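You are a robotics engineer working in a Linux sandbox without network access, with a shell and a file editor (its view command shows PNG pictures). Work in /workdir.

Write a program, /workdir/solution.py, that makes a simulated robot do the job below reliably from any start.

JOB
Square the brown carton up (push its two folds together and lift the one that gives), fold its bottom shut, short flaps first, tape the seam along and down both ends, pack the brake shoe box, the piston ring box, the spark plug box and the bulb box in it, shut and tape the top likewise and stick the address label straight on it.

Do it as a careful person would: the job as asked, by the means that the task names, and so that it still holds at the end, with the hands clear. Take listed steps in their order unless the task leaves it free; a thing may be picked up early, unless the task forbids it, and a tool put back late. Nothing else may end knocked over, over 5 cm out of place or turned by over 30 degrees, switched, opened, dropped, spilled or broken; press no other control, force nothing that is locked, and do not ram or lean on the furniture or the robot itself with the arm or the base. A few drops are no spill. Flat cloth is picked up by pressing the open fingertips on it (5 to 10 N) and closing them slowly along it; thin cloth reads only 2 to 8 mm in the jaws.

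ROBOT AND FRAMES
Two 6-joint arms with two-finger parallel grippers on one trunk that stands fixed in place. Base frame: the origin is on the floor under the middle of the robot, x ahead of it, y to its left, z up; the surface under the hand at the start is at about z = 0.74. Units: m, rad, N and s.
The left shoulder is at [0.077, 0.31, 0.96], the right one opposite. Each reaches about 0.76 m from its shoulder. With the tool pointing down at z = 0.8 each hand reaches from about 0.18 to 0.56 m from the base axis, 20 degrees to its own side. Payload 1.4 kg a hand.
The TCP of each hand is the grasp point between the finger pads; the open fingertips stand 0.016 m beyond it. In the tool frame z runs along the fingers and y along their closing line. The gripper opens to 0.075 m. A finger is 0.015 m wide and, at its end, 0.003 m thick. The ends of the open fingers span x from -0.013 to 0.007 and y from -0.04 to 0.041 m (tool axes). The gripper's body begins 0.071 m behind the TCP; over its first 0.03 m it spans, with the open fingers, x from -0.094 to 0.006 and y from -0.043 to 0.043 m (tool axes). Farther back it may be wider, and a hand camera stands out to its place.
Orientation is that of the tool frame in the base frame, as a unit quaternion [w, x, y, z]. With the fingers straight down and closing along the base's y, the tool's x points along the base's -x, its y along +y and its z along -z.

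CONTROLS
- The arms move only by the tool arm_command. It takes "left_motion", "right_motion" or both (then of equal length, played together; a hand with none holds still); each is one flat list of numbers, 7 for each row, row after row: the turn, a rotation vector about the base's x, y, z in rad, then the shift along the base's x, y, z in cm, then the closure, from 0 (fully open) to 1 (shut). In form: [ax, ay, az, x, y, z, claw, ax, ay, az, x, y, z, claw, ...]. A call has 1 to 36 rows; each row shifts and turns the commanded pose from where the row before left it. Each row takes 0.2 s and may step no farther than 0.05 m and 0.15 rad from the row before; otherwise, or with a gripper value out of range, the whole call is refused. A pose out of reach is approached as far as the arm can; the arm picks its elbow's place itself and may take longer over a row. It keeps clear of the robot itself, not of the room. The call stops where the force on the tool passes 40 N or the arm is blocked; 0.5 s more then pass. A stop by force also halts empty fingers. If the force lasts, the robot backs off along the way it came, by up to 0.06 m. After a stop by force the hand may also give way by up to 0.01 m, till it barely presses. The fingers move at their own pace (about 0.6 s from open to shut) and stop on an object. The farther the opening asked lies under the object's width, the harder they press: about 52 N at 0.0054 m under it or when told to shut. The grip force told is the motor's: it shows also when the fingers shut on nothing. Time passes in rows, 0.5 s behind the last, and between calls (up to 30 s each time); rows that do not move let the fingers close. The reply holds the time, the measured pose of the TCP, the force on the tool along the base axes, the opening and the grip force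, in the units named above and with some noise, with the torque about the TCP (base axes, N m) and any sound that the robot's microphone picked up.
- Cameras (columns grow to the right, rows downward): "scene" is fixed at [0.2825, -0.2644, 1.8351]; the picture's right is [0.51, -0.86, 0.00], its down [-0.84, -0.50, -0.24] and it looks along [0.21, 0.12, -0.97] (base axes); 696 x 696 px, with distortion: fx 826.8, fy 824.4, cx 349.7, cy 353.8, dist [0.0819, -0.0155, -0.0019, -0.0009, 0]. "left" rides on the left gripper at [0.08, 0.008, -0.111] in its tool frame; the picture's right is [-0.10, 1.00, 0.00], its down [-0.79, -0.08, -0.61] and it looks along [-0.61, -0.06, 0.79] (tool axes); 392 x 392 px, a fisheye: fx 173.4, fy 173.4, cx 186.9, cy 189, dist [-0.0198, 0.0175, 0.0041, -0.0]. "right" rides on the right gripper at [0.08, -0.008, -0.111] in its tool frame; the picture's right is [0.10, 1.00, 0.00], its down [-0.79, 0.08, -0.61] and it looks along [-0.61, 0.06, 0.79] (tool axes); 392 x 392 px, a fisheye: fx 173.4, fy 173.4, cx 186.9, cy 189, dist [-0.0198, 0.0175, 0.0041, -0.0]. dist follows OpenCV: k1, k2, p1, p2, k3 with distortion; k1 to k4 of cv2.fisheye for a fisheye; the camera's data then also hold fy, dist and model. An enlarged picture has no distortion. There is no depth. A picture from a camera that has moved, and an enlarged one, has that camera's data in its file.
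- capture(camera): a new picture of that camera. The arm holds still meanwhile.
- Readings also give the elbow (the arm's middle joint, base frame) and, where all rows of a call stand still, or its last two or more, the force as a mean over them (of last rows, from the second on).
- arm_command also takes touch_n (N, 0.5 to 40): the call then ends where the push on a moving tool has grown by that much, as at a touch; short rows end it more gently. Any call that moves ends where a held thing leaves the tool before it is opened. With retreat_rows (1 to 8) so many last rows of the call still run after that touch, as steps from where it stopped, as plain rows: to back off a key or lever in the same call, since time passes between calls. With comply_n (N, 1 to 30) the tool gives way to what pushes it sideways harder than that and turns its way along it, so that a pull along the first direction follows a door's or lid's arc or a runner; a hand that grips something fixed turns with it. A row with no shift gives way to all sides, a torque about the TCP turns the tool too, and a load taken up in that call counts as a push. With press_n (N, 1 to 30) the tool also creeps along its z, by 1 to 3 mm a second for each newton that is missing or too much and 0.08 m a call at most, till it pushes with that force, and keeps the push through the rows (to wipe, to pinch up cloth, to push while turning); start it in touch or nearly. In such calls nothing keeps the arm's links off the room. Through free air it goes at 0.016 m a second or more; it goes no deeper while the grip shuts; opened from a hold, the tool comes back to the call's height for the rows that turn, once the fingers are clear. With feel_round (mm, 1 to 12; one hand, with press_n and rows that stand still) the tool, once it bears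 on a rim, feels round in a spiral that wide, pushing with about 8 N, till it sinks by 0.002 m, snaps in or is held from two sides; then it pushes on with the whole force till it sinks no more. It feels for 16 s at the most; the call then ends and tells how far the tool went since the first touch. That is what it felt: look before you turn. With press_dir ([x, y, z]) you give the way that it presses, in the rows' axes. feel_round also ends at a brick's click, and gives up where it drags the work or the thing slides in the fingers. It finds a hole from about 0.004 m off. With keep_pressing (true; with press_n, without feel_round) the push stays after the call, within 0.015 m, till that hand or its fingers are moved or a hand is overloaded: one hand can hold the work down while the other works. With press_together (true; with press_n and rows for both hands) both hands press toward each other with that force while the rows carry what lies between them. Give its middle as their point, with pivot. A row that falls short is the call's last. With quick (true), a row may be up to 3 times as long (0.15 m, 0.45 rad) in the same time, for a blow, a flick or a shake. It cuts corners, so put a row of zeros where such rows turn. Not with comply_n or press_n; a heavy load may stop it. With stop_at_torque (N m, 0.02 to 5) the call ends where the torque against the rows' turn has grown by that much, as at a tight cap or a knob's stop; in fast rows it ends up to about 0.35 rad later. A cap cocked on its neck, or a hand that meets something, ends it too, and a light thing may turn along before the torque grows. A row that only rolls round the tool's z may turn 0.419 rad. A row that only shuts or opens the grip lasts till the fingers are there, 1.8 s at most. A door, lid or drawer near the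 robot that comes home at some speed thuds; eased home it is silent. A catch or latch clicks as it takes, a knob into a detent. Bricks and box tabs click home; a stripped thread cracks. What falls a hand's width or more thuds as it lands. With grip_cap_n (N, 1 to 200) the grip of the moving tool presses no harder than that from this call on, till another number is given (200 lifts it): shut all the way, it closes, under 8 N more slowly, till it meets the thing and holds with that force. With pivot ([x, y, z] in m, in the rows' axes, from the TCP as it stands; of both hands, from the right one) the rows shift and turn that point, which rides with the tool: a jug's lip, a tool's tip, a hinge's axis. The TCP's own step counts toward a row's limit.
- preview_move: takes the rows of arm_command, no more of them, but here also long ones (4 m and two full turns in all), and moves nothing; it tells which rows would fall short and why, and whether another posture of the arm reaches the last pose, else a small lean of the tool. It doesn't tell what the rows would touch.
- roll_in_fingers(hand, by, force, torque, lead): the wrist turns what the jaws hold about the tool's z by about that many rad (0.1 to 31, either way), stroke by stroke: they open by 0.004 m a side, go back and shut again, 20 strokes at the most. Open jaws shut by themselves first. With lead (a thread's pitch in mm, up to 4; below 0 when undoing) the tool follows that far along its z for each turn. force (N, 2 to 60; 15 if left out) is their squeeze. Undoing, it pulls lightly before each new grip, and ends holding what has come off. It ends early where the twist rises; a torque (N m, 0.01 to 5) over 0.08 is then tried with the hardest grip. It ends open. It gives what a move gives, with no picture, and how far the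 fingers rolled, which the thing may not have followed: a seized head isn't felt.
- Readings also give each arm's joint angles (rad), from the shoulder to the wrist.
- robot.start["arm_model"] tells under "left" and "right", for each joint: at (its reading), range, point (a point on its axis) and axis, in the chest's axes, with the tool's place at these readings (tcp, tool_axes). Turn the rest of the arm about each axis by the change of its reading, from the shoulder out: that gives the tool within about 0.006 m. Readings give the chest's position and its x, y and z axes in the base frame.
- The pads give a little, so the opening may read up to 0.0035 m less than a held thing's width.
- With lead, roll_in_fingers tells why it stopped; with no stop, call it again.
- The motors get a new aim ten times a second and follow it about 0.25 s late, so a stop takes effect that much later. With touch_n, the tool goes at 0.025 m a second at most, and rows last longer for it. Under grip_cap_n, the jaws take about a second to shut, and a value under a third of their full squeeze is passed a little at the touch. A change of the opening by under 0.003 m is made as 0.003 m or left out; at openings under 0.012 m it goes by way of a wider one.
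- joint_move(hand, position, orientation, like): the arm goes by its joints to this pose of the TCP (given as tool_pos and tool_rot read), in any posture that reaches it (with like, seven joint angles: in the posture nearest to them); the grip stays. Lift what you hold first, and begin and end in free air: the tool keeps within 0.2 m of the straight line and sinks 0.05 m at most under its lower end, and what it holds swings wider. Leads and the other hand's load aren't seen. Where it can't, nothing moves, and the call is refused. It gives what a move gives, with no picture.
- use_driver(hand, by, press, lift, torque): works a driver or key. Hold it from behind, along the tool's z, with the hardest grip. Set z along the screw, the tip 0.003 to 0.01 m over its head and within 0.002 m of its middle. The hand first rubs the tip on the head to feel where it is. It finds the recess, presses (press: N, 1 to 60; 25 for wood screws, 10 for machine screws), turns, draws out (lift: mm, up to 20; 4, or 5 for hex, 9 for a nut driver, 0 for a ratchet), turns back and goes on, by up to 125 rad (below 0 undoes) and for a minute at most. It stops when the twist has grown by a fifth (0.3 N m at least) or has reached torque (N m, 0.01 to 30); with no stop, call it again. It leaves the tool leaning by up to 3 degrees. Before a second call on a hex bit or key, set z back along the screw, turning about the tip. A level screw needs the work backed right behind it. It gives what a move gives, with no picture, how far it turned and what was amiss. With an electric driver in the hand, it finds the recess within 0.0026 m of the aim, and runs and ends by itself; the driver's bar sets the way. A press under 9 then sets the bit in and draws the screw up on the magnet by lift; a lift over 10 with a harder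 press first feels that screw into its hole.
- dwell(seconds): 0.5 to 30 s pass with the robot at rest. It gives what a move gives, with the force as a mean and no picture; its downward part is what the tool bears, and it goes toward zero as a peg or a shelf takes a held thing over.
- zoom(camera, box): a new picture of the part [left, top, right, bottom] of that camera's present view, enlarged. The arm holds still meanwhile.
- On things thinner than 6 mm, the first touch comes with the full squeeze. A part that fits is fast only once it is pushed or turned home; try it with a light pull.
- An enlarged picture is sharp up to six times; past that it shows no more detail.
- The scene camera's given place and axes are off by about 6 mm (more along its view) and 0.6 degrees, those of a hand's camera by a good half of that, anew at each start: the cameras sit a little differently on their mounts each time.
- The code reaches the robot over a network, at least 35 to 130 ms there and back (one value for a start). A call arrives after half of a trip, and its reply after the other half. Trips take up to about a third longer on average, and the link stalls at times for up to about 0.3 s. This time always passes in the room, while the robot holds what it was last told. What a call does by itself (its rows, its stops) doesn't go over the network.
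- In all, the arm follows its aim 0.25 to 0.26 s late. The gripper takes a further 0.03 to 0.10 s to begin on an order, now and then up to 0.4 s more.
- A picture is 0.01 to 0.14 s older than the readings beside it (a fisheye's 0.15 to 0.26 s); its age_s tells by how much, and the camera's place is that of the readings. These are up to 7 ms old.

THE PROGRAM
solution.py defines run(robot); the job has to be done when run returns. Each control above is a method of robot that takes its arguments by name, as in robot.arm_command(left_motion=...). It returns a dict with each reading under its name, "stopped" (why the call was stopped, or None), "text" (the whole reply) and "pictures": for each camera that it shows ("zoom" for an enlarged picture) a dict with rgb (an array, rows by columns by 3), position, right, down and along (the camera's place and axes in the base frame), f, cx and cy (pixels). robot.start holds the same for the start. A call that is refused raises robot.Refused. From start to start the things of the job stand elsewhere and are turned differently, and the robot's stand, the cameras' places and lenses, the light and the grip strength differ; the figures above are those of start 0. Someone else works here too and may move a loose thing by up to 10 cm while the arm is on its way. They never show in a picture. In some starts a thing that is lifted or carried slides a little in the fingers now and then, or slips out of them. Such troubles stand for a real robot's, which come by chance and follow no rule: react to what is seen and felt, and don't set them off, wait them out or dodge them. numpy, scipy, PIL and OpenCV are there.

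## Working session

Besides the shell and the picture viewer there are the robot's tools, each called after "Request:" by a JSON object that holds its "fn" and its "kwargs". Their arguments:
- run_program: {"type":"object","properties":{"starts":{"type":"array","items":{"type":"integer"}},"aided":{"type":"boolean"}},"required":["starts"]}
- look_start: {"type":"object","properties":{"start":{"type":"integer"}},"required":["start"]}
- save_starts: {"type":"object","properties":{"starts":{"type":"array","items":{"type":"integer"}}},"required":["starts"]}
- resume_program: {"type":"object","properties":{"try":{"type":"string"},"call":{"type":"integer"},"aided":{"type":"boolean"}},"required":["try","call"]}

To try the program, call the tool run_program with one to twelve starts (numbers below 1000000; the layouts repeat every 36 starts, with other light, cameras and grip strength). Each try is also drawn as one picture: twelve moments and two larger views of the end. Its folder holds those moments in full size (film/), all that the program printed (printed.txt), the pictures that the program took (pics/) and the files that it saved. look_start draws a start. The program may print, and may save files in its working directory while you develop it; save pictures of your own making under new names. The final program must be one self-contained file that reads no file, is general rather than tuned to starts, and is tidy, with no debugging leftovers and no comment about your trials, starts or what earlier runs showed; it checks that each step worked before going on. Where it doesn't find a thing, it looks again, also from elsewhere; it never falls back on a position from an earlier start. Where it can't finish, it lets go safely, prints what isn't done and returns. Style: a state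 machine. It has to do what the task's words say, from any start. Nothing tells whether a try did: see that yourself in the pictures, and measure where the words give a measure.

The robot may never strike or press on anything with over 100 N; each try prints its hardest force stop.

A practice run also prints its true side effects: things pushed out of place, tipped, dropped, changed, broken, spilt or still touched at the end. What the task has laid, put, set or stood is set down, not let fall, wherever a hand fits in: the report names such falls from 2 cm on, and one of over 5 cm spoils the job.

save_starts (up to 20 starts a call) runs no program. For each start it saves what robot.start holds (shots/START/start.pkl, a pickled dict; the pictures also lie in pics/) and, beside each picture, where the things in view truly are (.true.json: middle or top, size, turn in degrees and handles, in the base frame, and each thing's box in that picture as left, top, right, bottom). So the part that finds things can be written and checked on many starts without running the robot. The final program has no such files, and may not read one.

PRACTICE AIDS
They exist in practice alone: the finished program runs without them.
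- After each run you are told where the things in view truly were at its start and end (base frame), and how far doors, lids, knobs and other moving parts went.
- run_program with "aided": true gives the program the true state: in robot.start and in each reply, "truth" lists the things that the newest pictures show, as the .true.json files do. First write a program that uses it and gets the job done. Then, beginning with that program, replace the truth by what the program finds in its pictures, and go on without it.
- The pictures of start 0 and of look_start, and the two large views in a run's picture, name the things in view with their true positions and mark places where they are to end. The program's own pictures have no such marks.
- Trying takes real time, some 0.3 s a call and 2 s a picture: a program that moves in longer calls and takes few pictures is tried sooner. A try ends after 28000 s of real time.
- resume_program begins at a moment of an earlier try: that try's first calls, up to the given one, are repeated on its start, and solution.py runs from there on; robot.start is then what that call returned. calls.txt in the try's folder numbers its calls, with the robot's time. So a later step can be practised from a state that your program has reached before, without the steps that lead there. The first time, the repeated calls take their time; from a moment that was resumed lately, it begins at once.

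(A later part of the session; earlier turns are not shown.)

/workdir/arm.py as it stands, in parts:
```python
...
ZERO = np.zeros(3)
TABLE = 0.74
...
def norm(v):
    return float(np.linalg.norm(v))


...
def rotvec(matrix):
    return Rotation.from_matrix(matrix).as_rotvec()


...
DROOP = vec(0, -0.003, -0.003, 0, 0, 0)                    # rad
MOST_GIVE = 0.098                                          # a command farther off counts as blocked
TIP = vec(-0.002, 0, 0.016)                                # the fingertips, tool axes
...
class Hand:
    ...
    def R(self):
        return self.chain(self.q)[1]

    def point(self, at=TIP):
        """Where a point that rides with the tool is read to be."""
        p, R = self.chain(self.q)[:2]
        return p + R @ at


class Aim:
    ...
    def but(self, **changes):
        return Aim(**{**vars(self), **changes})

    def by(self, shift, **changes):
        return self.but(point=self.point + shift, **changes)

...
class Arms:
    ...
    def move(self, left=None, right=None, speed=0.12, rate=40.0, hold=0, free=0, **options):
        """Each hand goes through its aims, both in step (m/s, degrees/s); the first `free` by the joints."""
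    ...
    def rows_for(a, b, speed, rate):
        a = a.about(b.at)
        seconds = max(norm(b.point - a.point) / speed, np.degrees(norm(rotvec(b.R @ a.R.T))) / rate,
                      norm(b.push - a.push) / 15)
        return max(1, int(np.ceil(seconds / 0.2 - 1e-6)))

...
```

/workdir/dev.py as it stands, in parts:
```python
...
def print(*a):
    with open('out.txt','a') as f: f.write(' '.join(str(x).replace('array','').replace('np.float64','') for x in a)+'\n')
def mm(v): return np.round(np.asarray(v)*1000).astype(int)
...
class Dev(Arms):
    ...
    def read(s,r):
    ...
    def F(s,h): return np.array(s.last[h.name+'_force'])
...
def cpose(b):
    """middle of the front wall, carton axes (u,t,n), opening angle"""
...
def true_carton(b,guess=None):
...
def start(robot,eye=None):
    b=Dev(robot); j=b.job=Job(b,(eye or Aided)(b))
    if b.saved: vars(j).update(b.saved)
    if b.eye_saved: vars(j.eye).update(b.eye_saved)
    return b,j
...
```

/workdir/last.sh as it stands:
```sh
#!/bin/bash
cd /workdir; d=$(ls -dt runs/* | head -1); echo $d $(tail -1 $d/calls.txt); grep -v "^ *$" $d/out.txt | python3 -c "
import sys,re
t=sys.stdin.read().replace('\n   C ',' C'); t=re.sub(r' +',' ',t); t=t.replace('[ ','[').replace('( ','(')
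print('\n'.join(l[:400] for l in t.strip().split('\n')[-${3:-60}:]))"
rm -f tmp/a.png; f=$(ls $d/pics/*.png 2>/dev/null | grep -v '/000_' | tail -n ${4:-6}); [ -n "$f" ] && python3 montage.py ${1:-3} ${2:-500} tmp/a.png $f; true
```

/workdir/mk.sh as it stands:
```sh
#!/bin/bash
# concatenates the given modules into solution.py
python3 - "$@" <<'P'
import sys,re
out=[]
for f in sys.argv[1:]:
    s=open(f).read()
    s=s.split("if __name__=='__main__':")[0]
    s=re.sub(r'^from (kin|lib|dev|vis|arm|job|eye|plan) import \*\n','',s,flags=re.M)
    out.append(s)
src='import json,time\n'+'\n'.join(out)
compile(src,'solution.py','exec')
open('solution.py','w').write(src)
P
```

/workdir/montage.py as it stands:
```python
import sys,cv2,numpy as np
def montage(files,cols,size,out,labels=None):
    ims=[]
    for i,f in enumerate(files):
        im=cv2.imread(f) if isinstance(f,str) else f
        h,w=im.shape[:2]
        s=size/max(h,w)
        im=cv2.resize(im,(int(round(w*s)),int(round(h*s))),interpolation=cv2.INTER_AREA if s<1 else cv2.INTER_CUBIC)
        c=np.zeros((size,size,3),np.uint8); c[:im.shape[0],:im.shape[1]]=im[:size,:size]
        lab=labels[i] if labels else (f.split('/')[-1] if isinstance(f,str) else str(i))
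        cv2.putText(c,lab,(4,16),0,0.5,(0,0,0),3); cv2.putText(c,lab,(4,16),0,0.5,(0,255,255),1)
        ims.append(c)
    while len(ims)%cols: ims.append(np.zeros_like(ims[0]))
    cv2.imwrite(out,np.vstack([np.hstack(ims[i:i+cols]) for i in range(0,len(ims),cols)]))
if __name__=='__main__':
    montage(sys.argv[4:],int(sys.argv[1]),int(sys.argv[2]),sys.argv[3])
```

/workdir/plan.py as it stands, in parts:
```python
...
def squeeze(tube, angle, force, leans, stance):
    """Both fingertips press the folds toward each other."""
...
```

```bash
cd /workdir; cat > exp.py <<'E'
def run(robot):
    b,j=start(robot); tube=j.carton; L,R=b.hands; stance=(0,6,11); b.watch=cs
    def trial(leans,f,lift,push=0.0):
        tube=true_carton(b); P=lambda a,f: squeeze(tube,a,f,leans,stance)
        side=lambda o,h: [a.by(o*x.side*tube.a+h*Z,push=ZERO) for x,a in zip(b.hands,P(0,0))]
        b.move(*[[a,c.but(push=-3*Z)] for a,c in zip(side(0.012,0.01),side(0.012,0))],speed=0.06,hold=1)
        b.move(*P(0,8),speed=0.04,hold=1); o=[]
        b.move(*P(0,f),speed=0.04,hold=2); o.append((cpose(b)[2],mm(R.point()[2]-TABLE)))
        b.move(*P(lift,f),speed=0.04,hold=2); o.append((cpose(b)[2],mm(R.point()[2]-TABLE),mm(cpose(b)[0][2]-TABLE)))
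        print(leans,f,o,np.round(b.F(L)),np.round(b.F(R)),mm(L.point()[2]-TABLE))
        b.move(*[[a,c] for a,c in zip(P(0,6),side(0.012,0.01))],speed=0.06)
    for leans in ((15,5),(15,-5),(15,-15),(15,15),(0,5),(0,-10),(-12,5),(-12,-10),(25,-10)):
        trial(leans,18,8)
    for leans in ((15,5),(15,-10),(0,5)): trial(leans,26,8)
E
./mk.sh arm.py plan.py job.py dev.py exp.py; sed -n 36,42p runs/058_start20/calls.txt
```

```text
36 63.8 s zoom
37 69.2 s arm_command
38 71.8 s arm_command
39 71.9 s zoom
40 73.1 s arm_command
41 74.5 s arm_command
42 76.0 s arm_command
```

Request:
{"fn": "resume_program", "kwargs": {"try": "058_start20", "call": 39, "aided": true}}

```text
start 20: the program crashed; ended at 102 s after 16 calls; force stops 1, the hardest at 40 N; side effects: none; picture: runs/059_start20/film.png
truly, at the start (base frame, m): brown carton middle [0.45, -0.165, 0.742], turned -90.0 degrees; brake shoe box middle [0.313, 0.063, 0.758], turned -77.0 degrees; brown carton inside top [0.405, -0.165, 0.828], turned -90.0 degrees; piston ring box middle [0.407, 0.212, 0.75], turned 168.0 degrees; spark plug box middle [0.509, 0.239, 0.752], turned 155.0 degrees; bulb box middle [0.638, -0.043, 0.759], turned 2.0 degrees; address label middle [0.635, 0.15, 0.815], turned -90.0 degrees; brown carton front bottom flap middle [0.356, -0.165, 0.742], turned to 0.0 degrees (shut 90.0, open 0.0); brown carton left bottom flap middle [0.36, -0.13, 0.749], turned to 0.0 degrees (shut 90.0, open 0.0); brown carton left wall middle [0.45, -0.13, 0.749], turned to 2.0 degrees (shut 90.0, open 0.0); brown carton back bottom flap middle [0.356, -0.335, 0.752], turned to 0.0 degrees (shut 90.0, open 0.0); brown carton back wall middle [0.45, -0.335, 0.752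], turned to 178.0 degrees (shut 90.0, open 0.0); brown carton left top flap middle [0.54, -0.13, 0.749], turned to 0.0 degrees (shut 90.0, open 0.0); brown carton front top flap middle [0.544, -0.165, 0.742], turned to 0.0 degrees (shut 90.0, open 0.0); brown carton back top flap middle [0.544, -0.335, 0.752], turned to 0.0 degrees (shut 90.0, open 0.0); label feeder middle [0.661, 0.15, 0.777], turned -90.0 degrees
truly, at the end (base frame, m): brown carton middle [0.451, -0.16, 0.742], turned -91.0 degrees; brake shoe box middle [0.419, 0.357, 0.758], turned 7.0 degrees; brown carton inside top [0.406, -0.159, 0.828], turned -91.0 degrees; piston ring box middle [0.407, 0.212, 0.75], turned 168.0 degrees; spark plug box middle [0.509, 0.239, 0.752], turned 155.0 degrees; bulb box middle [0.328, 0.152, 0.759], turned -32.0 degrees; address label middle [0.635, 0.15, 0.815], turned -90.0 degrees; brown carton left wall middle [0.452, -0.124, 0.749], turned to 2.0 degrees (shut 90.0, open 0.0); brown carton right wall middle [0.448, -0.365, 0.745], turned to 2.0 degrees (shut 90.0, open 0.0); brown carton left bottom flap middle [0.362, -0.123, 0.749], turned to 0.0 degrees (shut 90.0, open 0.0); red tape gun middle [0.484, -0.596, 0.769], turned 10.0 degrees; brown carton right bottom flap middle [0.358, -0.363, 0.745], turned to -0.0 degrees (shut 90.0, open 0.0); brown carton left top flap middle [0.541, -0.126, 0.749], turned to 0.0 degrees (shut 90.0, open 0.0); brown carton back wall middle [0.448, -0.329, 0.752], turned to 178.0 degrees (shut 90.0, open 0.0); brown carton front bottom flap middle [0.357, -0.158, 0.742], turned to 0.1 degrees (shut 90.0, open 0.0); brown carton back bottom flap middle [0.354, -0.328, 0.752], turned to 0.0 degrees (shut 90.0, open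 0.0)
truly, parts that move: brown carton front bottom flap turns from 90 (shut) to 0 (open) degrees: 0 at the start, 0 to 0.1 on the way, 0.1 at the end; brown carton left bottom flap turns from 90 (shut) to 0 (open) degrees: 0 at the start, 0 to 0 on the way, 0 at the end; brown carton left wall turns from 90 (shut) to 0 (open) degrees: 2 at the start, 2 to 9.4 on the way, 2 at the end; brown carton back bottom flap turns from 90 (shut) to 0 (open) degrees: 0 at the start, 0 to 0 on the way, 0 at the end; brown carton back wall turns from 90 (shut) to 0 (open) degrees: 178 at the start, 170.6 to 178 on the way, 178 at the end; brown carton left top flap turns from 90 (shut) to 0 (open) degrees: 0 at the start, 0 to 0 on the way, 0 at the end; brown carton front top flap turns from 90 (shut) to 0 (open) degrees: 0 at the start, 0 to 0.2 on the way, 0.2 at the end; brown carton back top flap turns from 90 (shut) to 0 (open) degrees: 0 at the start, 0 to 0 on the way, 0 at the end
Traceback (most recent call last):
  File "solution.py", line 1419, in run
    trial(leans,18,8)
    ~~~~~^^^^^^^^^^^^
  File "solution.py", line 1412, in trial
    b.move(*[[a,c.but(push=-3*Z)] for a,c in zip(side(0.012,0.01),side(0.012,0))],speed=0.06,hold=1)
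    ~~~~~~^^^^^^^^^^^^^^^^^^^^^^^^^^^^^^^^^^^^^^^^^^^^^^^^^^^^^^^^^^^^^^^^^^^^^^^^^^^^^^^^^^^^^^^^^^
  File "solution.py", line 326, in move
    self.play({hand: c + c[-1:] * hold for hand, c in commands.items()}, **options)
    ~~~~~~~~~^^^^^^^^^^^^^^^^^^^^^^^^^^^^^^^^^^^^^^^^^^^^^^^^^^^^^^^^^^^^^^^^^^^^^^
  File "solution.py", line 1309, in play
    try: super().play(commands,**o)
         ~~~~~~~~~~~~^^^^^^^^^^^^^^
  File "solution.py", line 366, in play
    raise Trouble('a move was cut short: ' + why[:110])
<run_path>.Trouble: a move was cut short: stopped in row 7 (right hand): the force on the tool passed its limit at 40 N (the readings are from after the
```

```bash
cd /workdir; ./last.sh 4 400 100 8
```

```text
runs/059_start20 55 101.9 s arm_command
resumed 058_start20 39 square dt -0.10 d 0.007
(15, 5) 18 [(2.0, np.int64(1)), (8.2, np.int64(20), np.int64(2))] [-7. 20. 9.] [-1. -15. -2.] 2
(15, -5) 18 [(2.0, np.int64(-1)), (8.4, np.int64(18), np.int64(2))] [-3. 21. 11.] [-1. -14. -1.] 2
(15, -15) 18 [(2.0, np.int64(-3)), (9.4, np.int64(20), np.int64(2))] [-4. 21. 10.] [-0. -16. -1.] 2
```

```bash
cd /workdir; python3 - <<'E'
s=open('arm.py').read()
s=s.replace('''        seconds = max(norm(b.point - a.point) / speed, np.degrees(norm(rotvec(b.R @ a.R.T))) / rate,
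                      norm(b.push - a.push) / 15)
''','''        seconds = max(norm(b.point - a.point + SOFTNESS * (b.push - a.push)) / speed,
                      np.degrees(norm(rotvec(b.R @ a.R.T))) / rate, norm(b.push - a.push) / 15)
''')
s=s.replace("MOST_GIVE = ","SOFTNESS = 0.003                                           # m / N, roughly\nMOST_GIVE = ",1)
open('arm.py','w').write(s)
s=open('exp.py').read()
s=s.replace("speed=0.06,hold=1)","speed=0.04,hold=1)")
i=s.index("    for leans in")
s=s[:i]+'''    for leans,f in (((15,5),13),((15,-12),13),((15,5),9),((15,-12),9),((0,-12),9),((-12,-12),9),((25,-12),9),((15,15),18),((15,-12),6)):
        try: trial(leans,f,8)
        except Trouble as e: print(leans,f,e)
'''
s=s.replace("mm(R.point()[2]-TABLE)","int(mm(R.point()[2]-TABLE))").replace("mm(cpose(b)[0][2]-TABLE)","int(mm(cpose(b)[0][2]-TABLE))").replace("P(0,8)","P(0,min(f,8))")
open('exp.py','w').write(s)
E
./mk.sh arm.py plan.py job.py dev.py exp.py
```

```text
(no output)
```

Request:
{"fn": "resume_program", "kwargs": {"try": "058_start20", "call": 39, "aided": true}}

```text
start 20: the program ran to its end; ended at 159 s after 45 calls; force stops 0; side effects: none; picture: runs/060_start20/film.png
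truly, at the start (base frame, m): brown carton middle [0.45, -0.165, 0.742], turned -90.0 degrees; brake shoe box middle [0.313, 0.063, 0.758], turned -77.0 degrees; brown carton inside top [0.405, -0.165, 0.828], turned -90.0 degrees; piston ring box middle [0.407, 0.212, 0.75], turned 168.0 degrees; spark plug box middle [0.509, 0.239, 0.752], turned 155.0 degrees; bulb box middle [0.638, -0.043, 0.759], turned 2.0 degrees; address label middle [0.635, 0.15, 0.815], turned -90.0 degrees; brown carton front bottom flap middle [0.356, -0.165, 0.742], turned to 0.0 degrees (shut 90.0, open 0.0); brown carton left bottom flap middle [0.36, -0.13, 0.749], turned to 0.0 degrees (shut 90.0, open 0.0); brown carton left wall middle [0.45, -0.13, 0.749], turned to 2.0 degrees (shut 90.0, open 0.0); brown carton back bottom flap middle [0.356, -0.335, 0.752], turned to 0.0 degrees (shut 90.0, open 0.0); brown carton back wall middle [0.45, -0.335, 0.752], turned to 178.0 degrees (shut 90.0, open 0.0); brown carton left top flap middle [0.54, -0.13, 0.749], turned to 0.0 degrees (shut 90.0, open 0.0); brown carton front top flap middle [0.544, -0.165, 0.742], turned to 0.0 degrees (shut 90.0, open 0.0); brown carton back top flap middle [0.544, -0.335, 0.752], turned to 0.0 degrees (shut 90.0, open 0.0); label feeder middle [0.661, 0.15, 0.777], turned -90.0 degrees
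truly, at the end (base frame, m): brown carton middle [0.451, -0.098, 0.742], turned -99.0 degrees; brake shoe box middle [0.419, 0.357, 0.758], turned 7.0 degrees; brown carton inside top [0.407, -0.091, 0.828], turned -99.0 degrees; piston ring box middle [0.407, 0.212, 0.75], turned 168.0 degrees; spark plug box middle [0.509, 0.239, 0.752], turned 155.0 degrees; bulb box middle [0.328, 0.152, 0.759], turned -32.0 degrees; address label middle [0.635, 0.15, 0.815], turned -90.0 degrees; brown carton left wall middle [0.457, -0.063, 0.749], turned to 2.0 degrees (shut 90.0, open 0.0); brown carton left bottom flap middle [0.368, -0.05, 0.749], turned to 0.0 degrees (shut 90.0, open 0.0); brown carton left top flap middle [0.545, -0.077, 0.749], turned to 0.0 degrees (shut 90.0, open 0.0); brown carton right bottom flap middle [0.331, -0.287, 0.745], turned to -0.0 degrees (shut 90.0, open 0.0); brown carton back wall middle [0.425, -0.266, 0.752], turned to 178.0 degrees (shut 90.0, open 0.0); brown carton front bottom flap middle [0.358, -0.084, 0.742], turned to 0.1 degrees (shut 90.0, open 0.0); brown carton front top flap middle [0.544, -0.113, 0.742], turned to 0.2 degrees (shut 90.0, open 0.0); brown carton back bottom flap middle [0.332, -0.252, 0.752], turned to 0.0 degrees (shut 90.0, open 0.0); brown carton back top flap middle [0.518, -0.28, 0.752], turned to 0.0 degrees (shut 90.0, open 0.0)
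truly, parts that move: brown carton front bottom flap turns from 90 (shut) to 0 (open) degrees: 0 at the start, 0 to 0.1 on the way, 0.1 at the end; brown carton left bottom flap turns from 90 (shut) to 0 (open) degrees: 0 at the start, 0 to 0 on the way, 0 at the end; brown carton left wall turns from 90 (shut) to 0 (open) degrees: 2 at the start, 2 to 2 on the way, 2 at the end; brown carton back bottom flap turns from 90 (shut) to 0 (open) degrees: 0 at the start, 0 to 0 on the way, 0 at the end; brown carton back wall turns from 90 (shut) to 0 (open) degrees: 178 at the start, 178 to 178 on the way, 178 at the end; brown carton left top flap turns from 90 (shut) to 0 (open) degrees: 0 at the start, 0 to 0 on the way, 0 at the end; brown carton front top flap turns from 90 (shut) to 0 (open) degrees: 0 at the start, 0 to 0.2 on the way, 0.2 at the end; brown carton back top flap turns from 90 (shut) to 0 (open) degrees: 0 at the start, 0 to 0 on the way, 0 at the end
```

```bash
cd /workdir; ./last.sh 4 400 100 8
```

```text
runs/060_start20 84 159.3 s arm_command
resumed 058_start20 39 square dt -0.10 d 0.007
(15, 5) 13 [(2.0, 1), (2.0, 21, 8)] [-7. 16. 9.] [-0. -12. -2.] 1
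(15, -12) 13 [(2.0, -2), (2.0, 18, 8)] [-5. 16. 10.] [-3. -11. -2.] 1
(15, 5) 9 [(2.0, 1), (2.0, 21, 7)] [-2. 10. 10.] [0. -9. -3.] 1
(15, -12) 9 [(2.0, -2), (2.0, 18, 8)] [-4. 11. 9.] [-1. -7. -2.] 1
(0, -12) 9 [(2.0, -2), (2.0, 19, 8)] [-2. 11. 9.] [-2. -9. -2.] 2
 #65 !limit left [0. 0. 5. 0. 0. 0.]
 #66 !limit left [0. 0. 4. 0. 0. 0.]
 #67 !limit left [0. 0. 4. 0. 0. 0.]
 #68 !limit left [0. 0. 4. 0. 0. 0.]
(-12, -12) 9 [(2.0, -2), (2.0, 16, 7)] [3. 9. 15.] [-1. -6. -2.] 2
 #69 !limit left [0. 0. 5. 0. 0. 0.]
 #70 !limit left [0. 0. 5. 0. 0. 0.]
(25, -12) 9 [(2.0, -2), (2.0, 19, 8)] [-6. 13. 12.] [-1. -6. -2.] 0
(15, 15) 18 [(2.0, 3), (2.0, 24, 8)] [-2. 21. 10.] [-3. -14. -3.] 1
(15, -12) 6 [(2.0, -2), (2.0, 19, 8)] [-5. 11. 12.] [-1. -4. -3.] 0
```

```bash
cd /workdir; python3 - <<'E'
s=open('exp.py').read()
s=s.replace("P=lambda a,f: squeeze(tube,a,f,leans,stance)","P=lambda a,f: (lambda l,r:(l,r.by(push*Z,push=r.push*(1,1,0) if push and a<1 else r.push)))(*squeeze(tube,a,f,leans,stance))")
s=s.replace("c.but(push=-3*Z)] for a,c in zip(side(0.012,0.01),side(0.012,0))]","c.but(push=-3*Z*(c.R[1,2]<0 or not push))] for a,c in zip(side(0.012,0.01),side(0.012,0))]")
i=s.index("    for leans,f in")
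s=s[:i]+'''    for leans,f,up in (((38,0),10,0),((38,0),13,0),((38,0),16,0),((38,30),12,0.006),((38,30),17,0.006),((38,30),24,0),((50,0),14,0),((38,0),24,0)):
        try: trial(leans,f,8,up)
        except Trouble as e: print(leans,f,e)
'''
open('exp.py','w').write(s)
E
./mk.sh arm.py plan.py job.py dev.py exp.py
```

```text
(no output)
```

Request:
{"fn": "resume_program", "kwargs": {"try": "058_start20", "call": 39, "aided": true}}

```text
start 20: the program ran to its end; ended at 139 s after 35 calls; force stops 2, the hardest at 40 N; side effects: spares carton is still touched; spares carton left is still touched; spares carton back is still touched; picture: runs/061_start20/film.png
truly, at the start (base frame, m): brown carton middle [0.45, -0.165, 0.742], turned -90.0 degrees; brake shoe box middle [0.313, 0.063, 0.758], turned -77.0 degrees; brown carton inside top [0.405, -0.165, 0.828], turned -90.0 degrees; piston ring box middle [0.407, 0.212, 0.75], turned 168.0 degrees; spark plug box middle [0.509, 0.239, 0.752], turned 155.0 degrees; bulb box middle [0.638, -0.043, 0.759], turned 2.0 degrees; address label middle [0.635, 0.15, 0.815], turned -90.0 degrees; brown carton front bottom flap middle [0.356, -0.165, 0.742], turned to 0.0 degrees (shut 90.0, open 0.0); brown carton left bottom flap middle [0.36, -0.13, 0.749], turned to 0.0 degrees (shut 90.0, open 0.0); brown carton left wall middle [0.45, -0.13, 0.749], turned to 2.0 degrees (shut 90.0, open 0.0); brown carton back bottom flap middle [0.356, -0.335, 0.752], turned to 0.0 degrees (shut 90.0, open 0.0); brown carton back wall middle [0.45, -0.335, 0.752], turned to 178.0 degrees (shut 90.0, open 0.0); brown carton left top flap middle [0.54, -0.13, 0.749], turned to 0.0 degrees (shut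 90.0, open 0.0); brown carton front top flap middle [0.544, -0.165, 0.742], turned to 0.0 degrees (shut 90.0, open 0.0); brown carton back top flap middle [0.544, -0.335, 0.752], turned to 0.0 degrees (shut 90.0, open 0.0); label feeder middle [0.661, 0.15, 0.777], turned -90.0 degrees
truly, at the end (base frame, m): brown carton middle [0.454, -0.095, 0.742], turned -95.0 degrees; brake shoe box middle [0.419, 0.357, 0.758], turned 7.0 degrees; brown carton inside top [0.41, -0.092, 0.829], turned -95.0 degrees; piston ring box middle [0.407, 0.212, 0.75], turned 168.0 degrees; spark plug box middle [0.509, 0.239, 0.752], turned 155.0 degrees; bulb box middle [0.328, 0.152, 0.759], turned -32.0 degrees; address label middle [0.635, 0.15, 0.815], turned -90.0 degrees; brown carton left wall middle [0.457, -0.06, 0.749], turned to 2.0 degrees (shut 90.0, open 0.0); brown carton right bottom flap middle [0.347, -0.292, 0.745], turned to -0.0 degrees (shut 90.0, open 0.0); brown carton back wall middle [0.44, -0.265, 0.752], turned to 178.0 degrees (shut 90.0, open 0.0); brown carton left bottom flap middle [0.368, -0.053, 0.749], turned to 0.0 degrees (shut 90.0, open 0.0); brown carton left top flap middle [0.547, -0.068, 0.749], turned to 0.0 degrees (shut 90.0, open 0.0); brown carton back bottom flap middle [0.346, -0.257, 0.751], turned to 0.1 degrees (shut 90.0, open 0.0); brown carton back top flap middle [0.533, -0.273, 0.751], turned to 0.1 degrees (shut 90.0, open 0.0); brown carton front bottom flap middle [0.361, -0.087, 0.742], turned to 0.1 degrees (shut 90.0, open 0.0); brown carton front top flap middle [0.548, -0.103, 0.742], turned to 0.0 degrees (shut 90.0, open 0.0)
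truly, parts that move: brown carton front bottom flap turns from 90 (shut) to 0 (open) degrees: 0 at the start, 0 to 0.1 on the way, 0.1 at the end; brown carton left bottom flap turns from 90 (shut) to 0 (open) degrees: 0 at the start, 0 to 0 on the way, 0 at the end; brown carton left wall turns from 90 (shut) to 0 (open) degrees: 2 at the start, 2 to 2 on the way, 2 at the end; brown carton back bottom flap turns from 90 (shut) to 0 (open) degrees: 0 at the start, 0 to 0.1 on the way, 0.1 at the end; brown carton back wall turns from 90 (shut) to 0 (open) degrees: 178 at the start, 178 to 178 on the way, 178 at the end; brown carton left top flap turns from 90 (shut) to 0 (open) degrees: 0 at the start, 0 to 0 on the way, 0 at the end; brown carton front top flap turns from 90 (shut) to 0 (open) degrees: 0 at the start, 0 to 0 on the way, 0 at the end; brown carton back top flap turns from 90 (shut) to 0 (open) degrees: 0 at the start, 0 to 0.1 on the way, 0.1 at the end
```

```bash
cd /workdir; ./last.sh 4 400 100 8
```

```text
runs/061_start20 74 138.7 s arm_command
resumed 058_start20 39 square dt -0.10 d 0.007
(38, 0) 10 [(2.0, 0), (2.0, 19, 7)] [-4. 12. 11.] [-1. -8. -3.] 0
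(38, 0) 13 [(2.0, 0), (2.0, 20, 8)] [-2. 16. 11.] [2. -11. -2.] 0
(38, 0) 16 [(2.0, 0), (2.0, 20, 8)] [-4. 20. 12.] [-2. -13. -3.] 1
(38, 30) 12 [(2.0, 11), (2.0, 32, 8)] [-6. 18. 14.] [-1. -9. -3.] 0
(38, 30) 17 [(2.0, 9), (2.0, 33, 9)] [-6. 22. 12.] [-1. -14. -3.] 1
(38, 30) 24 a move was cut short: stopped in row 6 (right hand): the force on the tool passed its limit at 40 N (the readings are from after the
(50, 0) 14 [(2.0, 0), (2.0, 18, 7)] [-2. 16. 11.] [-2. -11. -3.] 0
(38, 0) 24 a move was cut short: stopped in row 4 (left hand): the force on the tool passed its limit at 40 N (the readings are from after the
```

```bash
cd /workdir; grep -l "press_together\|press_n" runs/*/solution.py | tr '\n' ' '; echo; for n in 003 004 005 006 007 008 009 010 ; do d=$(ls -d runs/${n}_*); f=$d/out.txt; [ -f $f ] || f=$d/printed.txt; echo "== $d $(wc -l < $f)"; done; for n in 009 010; do d=$(ls -d runs/${n}_*);  awk '/^@guard|^def run/{p=1} p' $d/solution.py | cut -c1-200 | head -30; cat $d/out.txt $d/printed.txt 2>/dev/null | tr -s ' ' | cut -c1-160 | head -30; done; tail -12 runs/061_start20/calls.txt | tr '\n' ';'
```

```text
runs/011_start20/solution.py 
== runs/003_start7 18
== runs/004_start7 12
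== runs/005_start7 76
== runs/006_start7 19
== runs/007_start10 48
== runs/008_start10 81
== runs/009_start20 23
== runs/010_start20 24
@guard
def run(b):
    O,u,w=carton(b)
    A=O-0.12*u; B=O+0.12*u; C=B+0.168*u
    RL=frame(-Z+0.35*w+0.5*u,-w); RR=frame(-Z-0.35*u+0.3*w,-u)
    b.path(left=[(None,None,1)],right=[(None,None,1)],quiet=True)
    b.jm('left',tip(A-0.025*u+0.12*Z,RL),RL); b.jm('right',tip(C+0.025*u+0.12*Z,RR),RR)
    T=dict(left=(tip(A-0.025*u+0.02*Z,RL),RL),right=(tip(C+0.025*u+0.02*Z,RR),RR))
    b.path(**{h:[T[h]] for h in H},hold=2); b.settle(**T)
    b.path(left=[(b.cmd['left'][0]-0.024*Z,)],right=[(b.cmd['right'][0]-0.024*Z,)],v=0.01,hold=1)
    b.path(left=[(b.cmd['left'][0]+0.025*u,)],right=[(b.cmd['right'][0]-0.025*u,)],v=0.01); b.state()
    b.snap('left'); b.snap('right')
    for i in range(6):
        b.path(left=[(b.cmd['left'][0]+0.01*u,)],right=[(b.cmd['right'][0]-0.01*u,)],v=0.005); b.state()
    b.look(O+0.08*u,0.35);b.snap('left'); b.snap('right')
2.3 | l [ 0.433 -0.002 0.871] e[-10 11 -2] r[4 2 0] F[0 0 1] w0.0
3.7 | r [ 0.432 -0.486 0.873] e[-14 -5 -2] r[-2 2 1] F[-4 2 -1] w0.0
5.5 | l [ 0.446 -0.015 0.783] e[ 3 -2 10] r[ 0 -1 0] F[0 0 2] w0.0 | r [ 0.445 -0.488 0.785] e[ 0 -7 9] r[-1 0 0] F[ 0 -1 1] w0.0
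 settled [('l', array([ 1, -1, 1])), ('r', array([ 0, 1, -2]))]
9.1 | l [ 0.442 -0.013 0.753] e[ 2 -3 16] r[ 0 -1 -1] F[-1 1 4] w0.0 | r [ 0.446 -0.482 0.76 ] e[ 1 -8 18] r[-2 0 0] F[-5 0 6] w0.0
10.3 | l [ 0.445 -0.024 0.753] e[ 4 11 16] r[0 0 0] F[-5 7 7] w0.0 | r [ 0.446 -0.479 0.759] e[ 1 -30 17] r[-3 -2 -2] F[ -3 -10 10] w0.0
 carton [0.45, -0.165, 0.742] -90.0 0 bbf=0 btf=0 bw=178 fbf=0 ftf=0 lbf=0 ltf=0 lw=2
11.5 | l [ 0.447 -0.034 0.753] e[ 7 11 16] r[ 0 -1 0] F[-5 8 7] w0.0 | r [ 0.448 -0.476 0.759] e[ 3 -37 17] r[-4 -2 -2] F[ -2 -10 9] w0.0
 carton [0.45, -0.165, 0.742] -90.0 0 bbf=0 btf=0 bw=178 fbf=0 ftf=0 lbf=0 ltf=0 lw=2
12.5 | l [ 0.448 -0.043 0.753] e[ 8 12 16] r[ 0 -1 1] F[-5 8 8] w0.0 | r [ 0.451 -0.47 0.758] e[ 6 -41 16] r[-5 -2 -3] F[ -4 -11 10] w0.0
 carton [0.45, -0.17, 0.742] -90.0 0 bbf=0 btf=0 bw=178 fbf=0 ftf=0 lbf=0 ltf=0 lw=2
13.5 | l [ 0.449 -0.046 0.753] e[ 9 20 16] r[1 0 1] F[-6 10 9] w0.0 | r [ 0.454 -0.467 0.758] e[ 9 -48 16] r[-6 -3 -3] F[ -4 -12 9] w0.0
 carton [0.451, -0.172, 0.742] -90.0 0 bbf=0 btf=0 bw=178 fbf=0 ftf=0 lbf=0 ltf=0 lw=2
14.5 | l [ 0.449 -0.046 0.754] e[ 8 29 16] r[2 0 1] F[-8 13 11] w0.0 | r [ 0.454 -0.466 0.757] e[ 9 -57 15] r[-7 -3 -4] F[ -4 -13 8] w0.0
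 carton [0.451, -0.172, 0.742] -90.0 0 bbf=0 btf=0 bw=178 fbf=0 ftf=0 lbf=0 ltf=0 lw=2
15.5 | l [ 0.449 -0.047 0.754] e[ 8 38 17] r[4 1 1] F[-8 16 13] w0.0 | r [ 0.458 -0.465 0.756] e[ 13 -66 14] r[-9 -4 -5] F[ -5 -14 10] w0.0
 carton [0.452, -0.172, 0.742] -89.0 0 bbf=0 btf=0 bw=178 fbf=0 ftf=0 lbf=0 ltf=0 lw=2
16.5 | l [ 0.449 -0.048 0.754] e[ 8 47 17] r[6 2 2] F[-8 18 15] w0.0 | r [ 0.464 -0.463 0.755] e[ 19 -74 13] r[-11 -5 -5] F[ -4 -15 8] w0.0
 carton [0.455, -0.172, 0.742] -88.0 0 bbf=0 btf=0 bw=178 fbf=0 ftf=0 lbf=0 ltf=0 lw=2



 
@guard
def run(b):
    O,u,w=carton(b); b.show(*H)
    p0=b.cmd['right'][0]
    for th in (5,10,15,20,30,40,50,60,70,80,90):
        t=np.radians(th)
        b.go('right',p0+0.168*((np.cos(t)-1)*u+np.sin(t)*Z)+0.012*Z,v=0.01,quiet=True); b.show(*H); b.state()
        if th in (20,50,90): b.look(O+0.08*u,0.35);b.snap('right')
14.5 | l [ 0.449 -0.046 0.754] e[ 8 29 16] r[2 0 1] F[-7 14 11] w0.0 | r [ 0.454 -0.466 0.757] e[ 9 -57 15] r[-7 -3 -4] F[ -5 -14 9] w0.0
15.7 | l [ 0.448 -0.046 0.754] e[ 8 29 17] r[3 0 1] F[-7 14 11] w0.0 | r [ 0.459 -0.464 0.758] e[ 14 -56 -11] r[-10 -3 -3] F[ 4 -13 -2] w0.0
 carton [0.453, -0.171, 0.742] -89.0 0 bbf=0 btf=0 bw=178 fbf=0 ftf=0 lbf=0 ltf=0 lw=2
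16.7 | l [ 0.448 -0.046 0.754] e[ 8 29 17] r[3 0 1] F[-6 14 11] w0.0 | r [ 0.465 -0.463 0.775] e[ 20 -57 -8] r[-10 -5 -3] F[ 3 -12 -2] w0.0
 carton [0.455, -0.171, 0.747] -88.0 2 bbf=0 btf=0 bw=178 fbf=0 ftf=0 lbf=0 ltf=0 lw=2
17.7 | l [ 0.448 -0.046 0.754] e[ 8 29 17] r[3 0 1] F[-7 13 11] w0.0 | r [ 0.467 -0.462 0.791] e[ 22 -59 -6] r[-11 -5 -3] F[ 3 -12 -1] w0.0
 carton [0.456, -0.171, 0.752] -88.0 5 bbf=0 btf=0 bw=178 fbf=0 ftf=0 lbf=0 ltf=0 lw=2
18.7 | l [ 0.448 -0.046 0.754] e[ 8 29 16] r[3 0 1] F[-7 13 11] w0.0 | r [ 0.469 -0.46 0.807] e[ 24 -61 -4] r[-11 -6 -4] F[ 4 -12 0] w0.0
 carton [0.456, -0.171, 0.757] -87.0 7 bbf=0 btf=0 bw=178 fbf=0 ftf=0 lbf=0 ltf=0 lw=2
20.2 | l [ 0.449 -0.046 0.754] e[ 8 29 16] r[3 0 2] F[-7 13 11] w0.0 | r [ 0.474 -0.453 0.839] e[ 29 -67 1] r[-12 -7 -4] F[ 3 -14 0] w0.0
 carton [0.458, -0.169, 0.766] -87.0 12 bbf=0 btf=0 bw=178 fbf=0 ftf=0 lbf=0 ltf=0 lw=2
21.4 | l [ 0.449 -0.046 0.754] e[ 8 29 16] r[3 0 2] F[-6 13 11] w0.0 | r [ 0.482 -0.444 0.868] e[ 37 -74 7] r[-13 -9 -5] F[ 3 -15 2] w0.0
 carton [0.46, -0.167, 0.775] -85.0 16 bbf=0 btf=0 bw=178 fbf=0 ftf=0 lbf=0 ltf=0 lw=2
22.6 | l [ 0.449 -0.046 0.754] e[ 8 29 16] r[3 1 2] F[-6 13 11] w0.0 | r [ 0.491 -0.432 0.898] e[ 46 -83 16] r[-14 -12 -7] F[ 4 -15 4] w0.0
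 carton [0.464, -0.164, 0.784] -84.0 21 bbf=0 btf=0 bw=178 fbf=0 ftf=0 lbf=0 ltf=0 lw=2
24.1 | l [ 0.449 -0.046 0.754] e[ 8 29 16] r[3 1 2] F[-7 13 11] w0.0 | r [ 0.5 -0.416 0.928] e[ 55 -91 28] r[-15 -14 -9] F[ 5 -18 8] w0.0
 carton [0.467, -0.16, 0.793] -82.0 25 bbf=0 btf=0 bw=177 fbf=0 ftf=0 lbf=0 ltf=0 lw=2
25.3 | l [ 0.449 -0.046 0.754] e[ 8 29 16] r[3 1 2] F[-6 14 11] w0.0 | r [ 0.514 -0.397 0.957] e[ 69 -98 45] r[-16 -18 -11] F[ 4 -19 10] w0.0
 carton [0.472, -0.155, 0.803] -79.0 31 bbf=0 btf=0 bw=177 fbf=0 ftf=0 lbf=0 ltf=0 lw=2
 STOP stopped in row 3 (right hand): the arm was blocked; the commanded pose is now the measured 
27.0 | l [ 0.45 -0.045 0.754] e[10 30 17] r[3 1 3] F[0 2 3] w0.0 | r [ 0.537 -0.374 0.993] e[0 0 0] r[0 0 0] F[1 0 1] w0.0
 carton [0.478, -0.148, 0.814] -74.0 37 bbf=0 btf=0 bw=177 fbf=0 ftf=0 lbf=0 ltf=0 lw=2
31.2 | l [ 0.45 -0.044 0.755] e[10 31 17] r[3 1 3] F[0 2 3] w0.0 | r [ 0.451 -0.24 0.923] e[6 0 1] r[-1 -2 0] F[ 0 1 -4] w0.0
 carton [0.483, -0.182, 0.745] -80.0 2 bbf=0 btf=0 bw=172 fbf=0 ftf=0 lbf=0 ltf=0 lw=7
63 117.7 s arm_command;64 120.1 s arm_command;65 121.9 s arm_command;66 123.7 s arm_command;67 126.1 s arm_command;68 127.9 s arm_command;69 129.5 s arm_command;70 131.6 s arm_command;71 133.8 s arm_command;72 135.6 s arm_command;73 137.4 s arm_command;74 138.7 s arm_command;
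```

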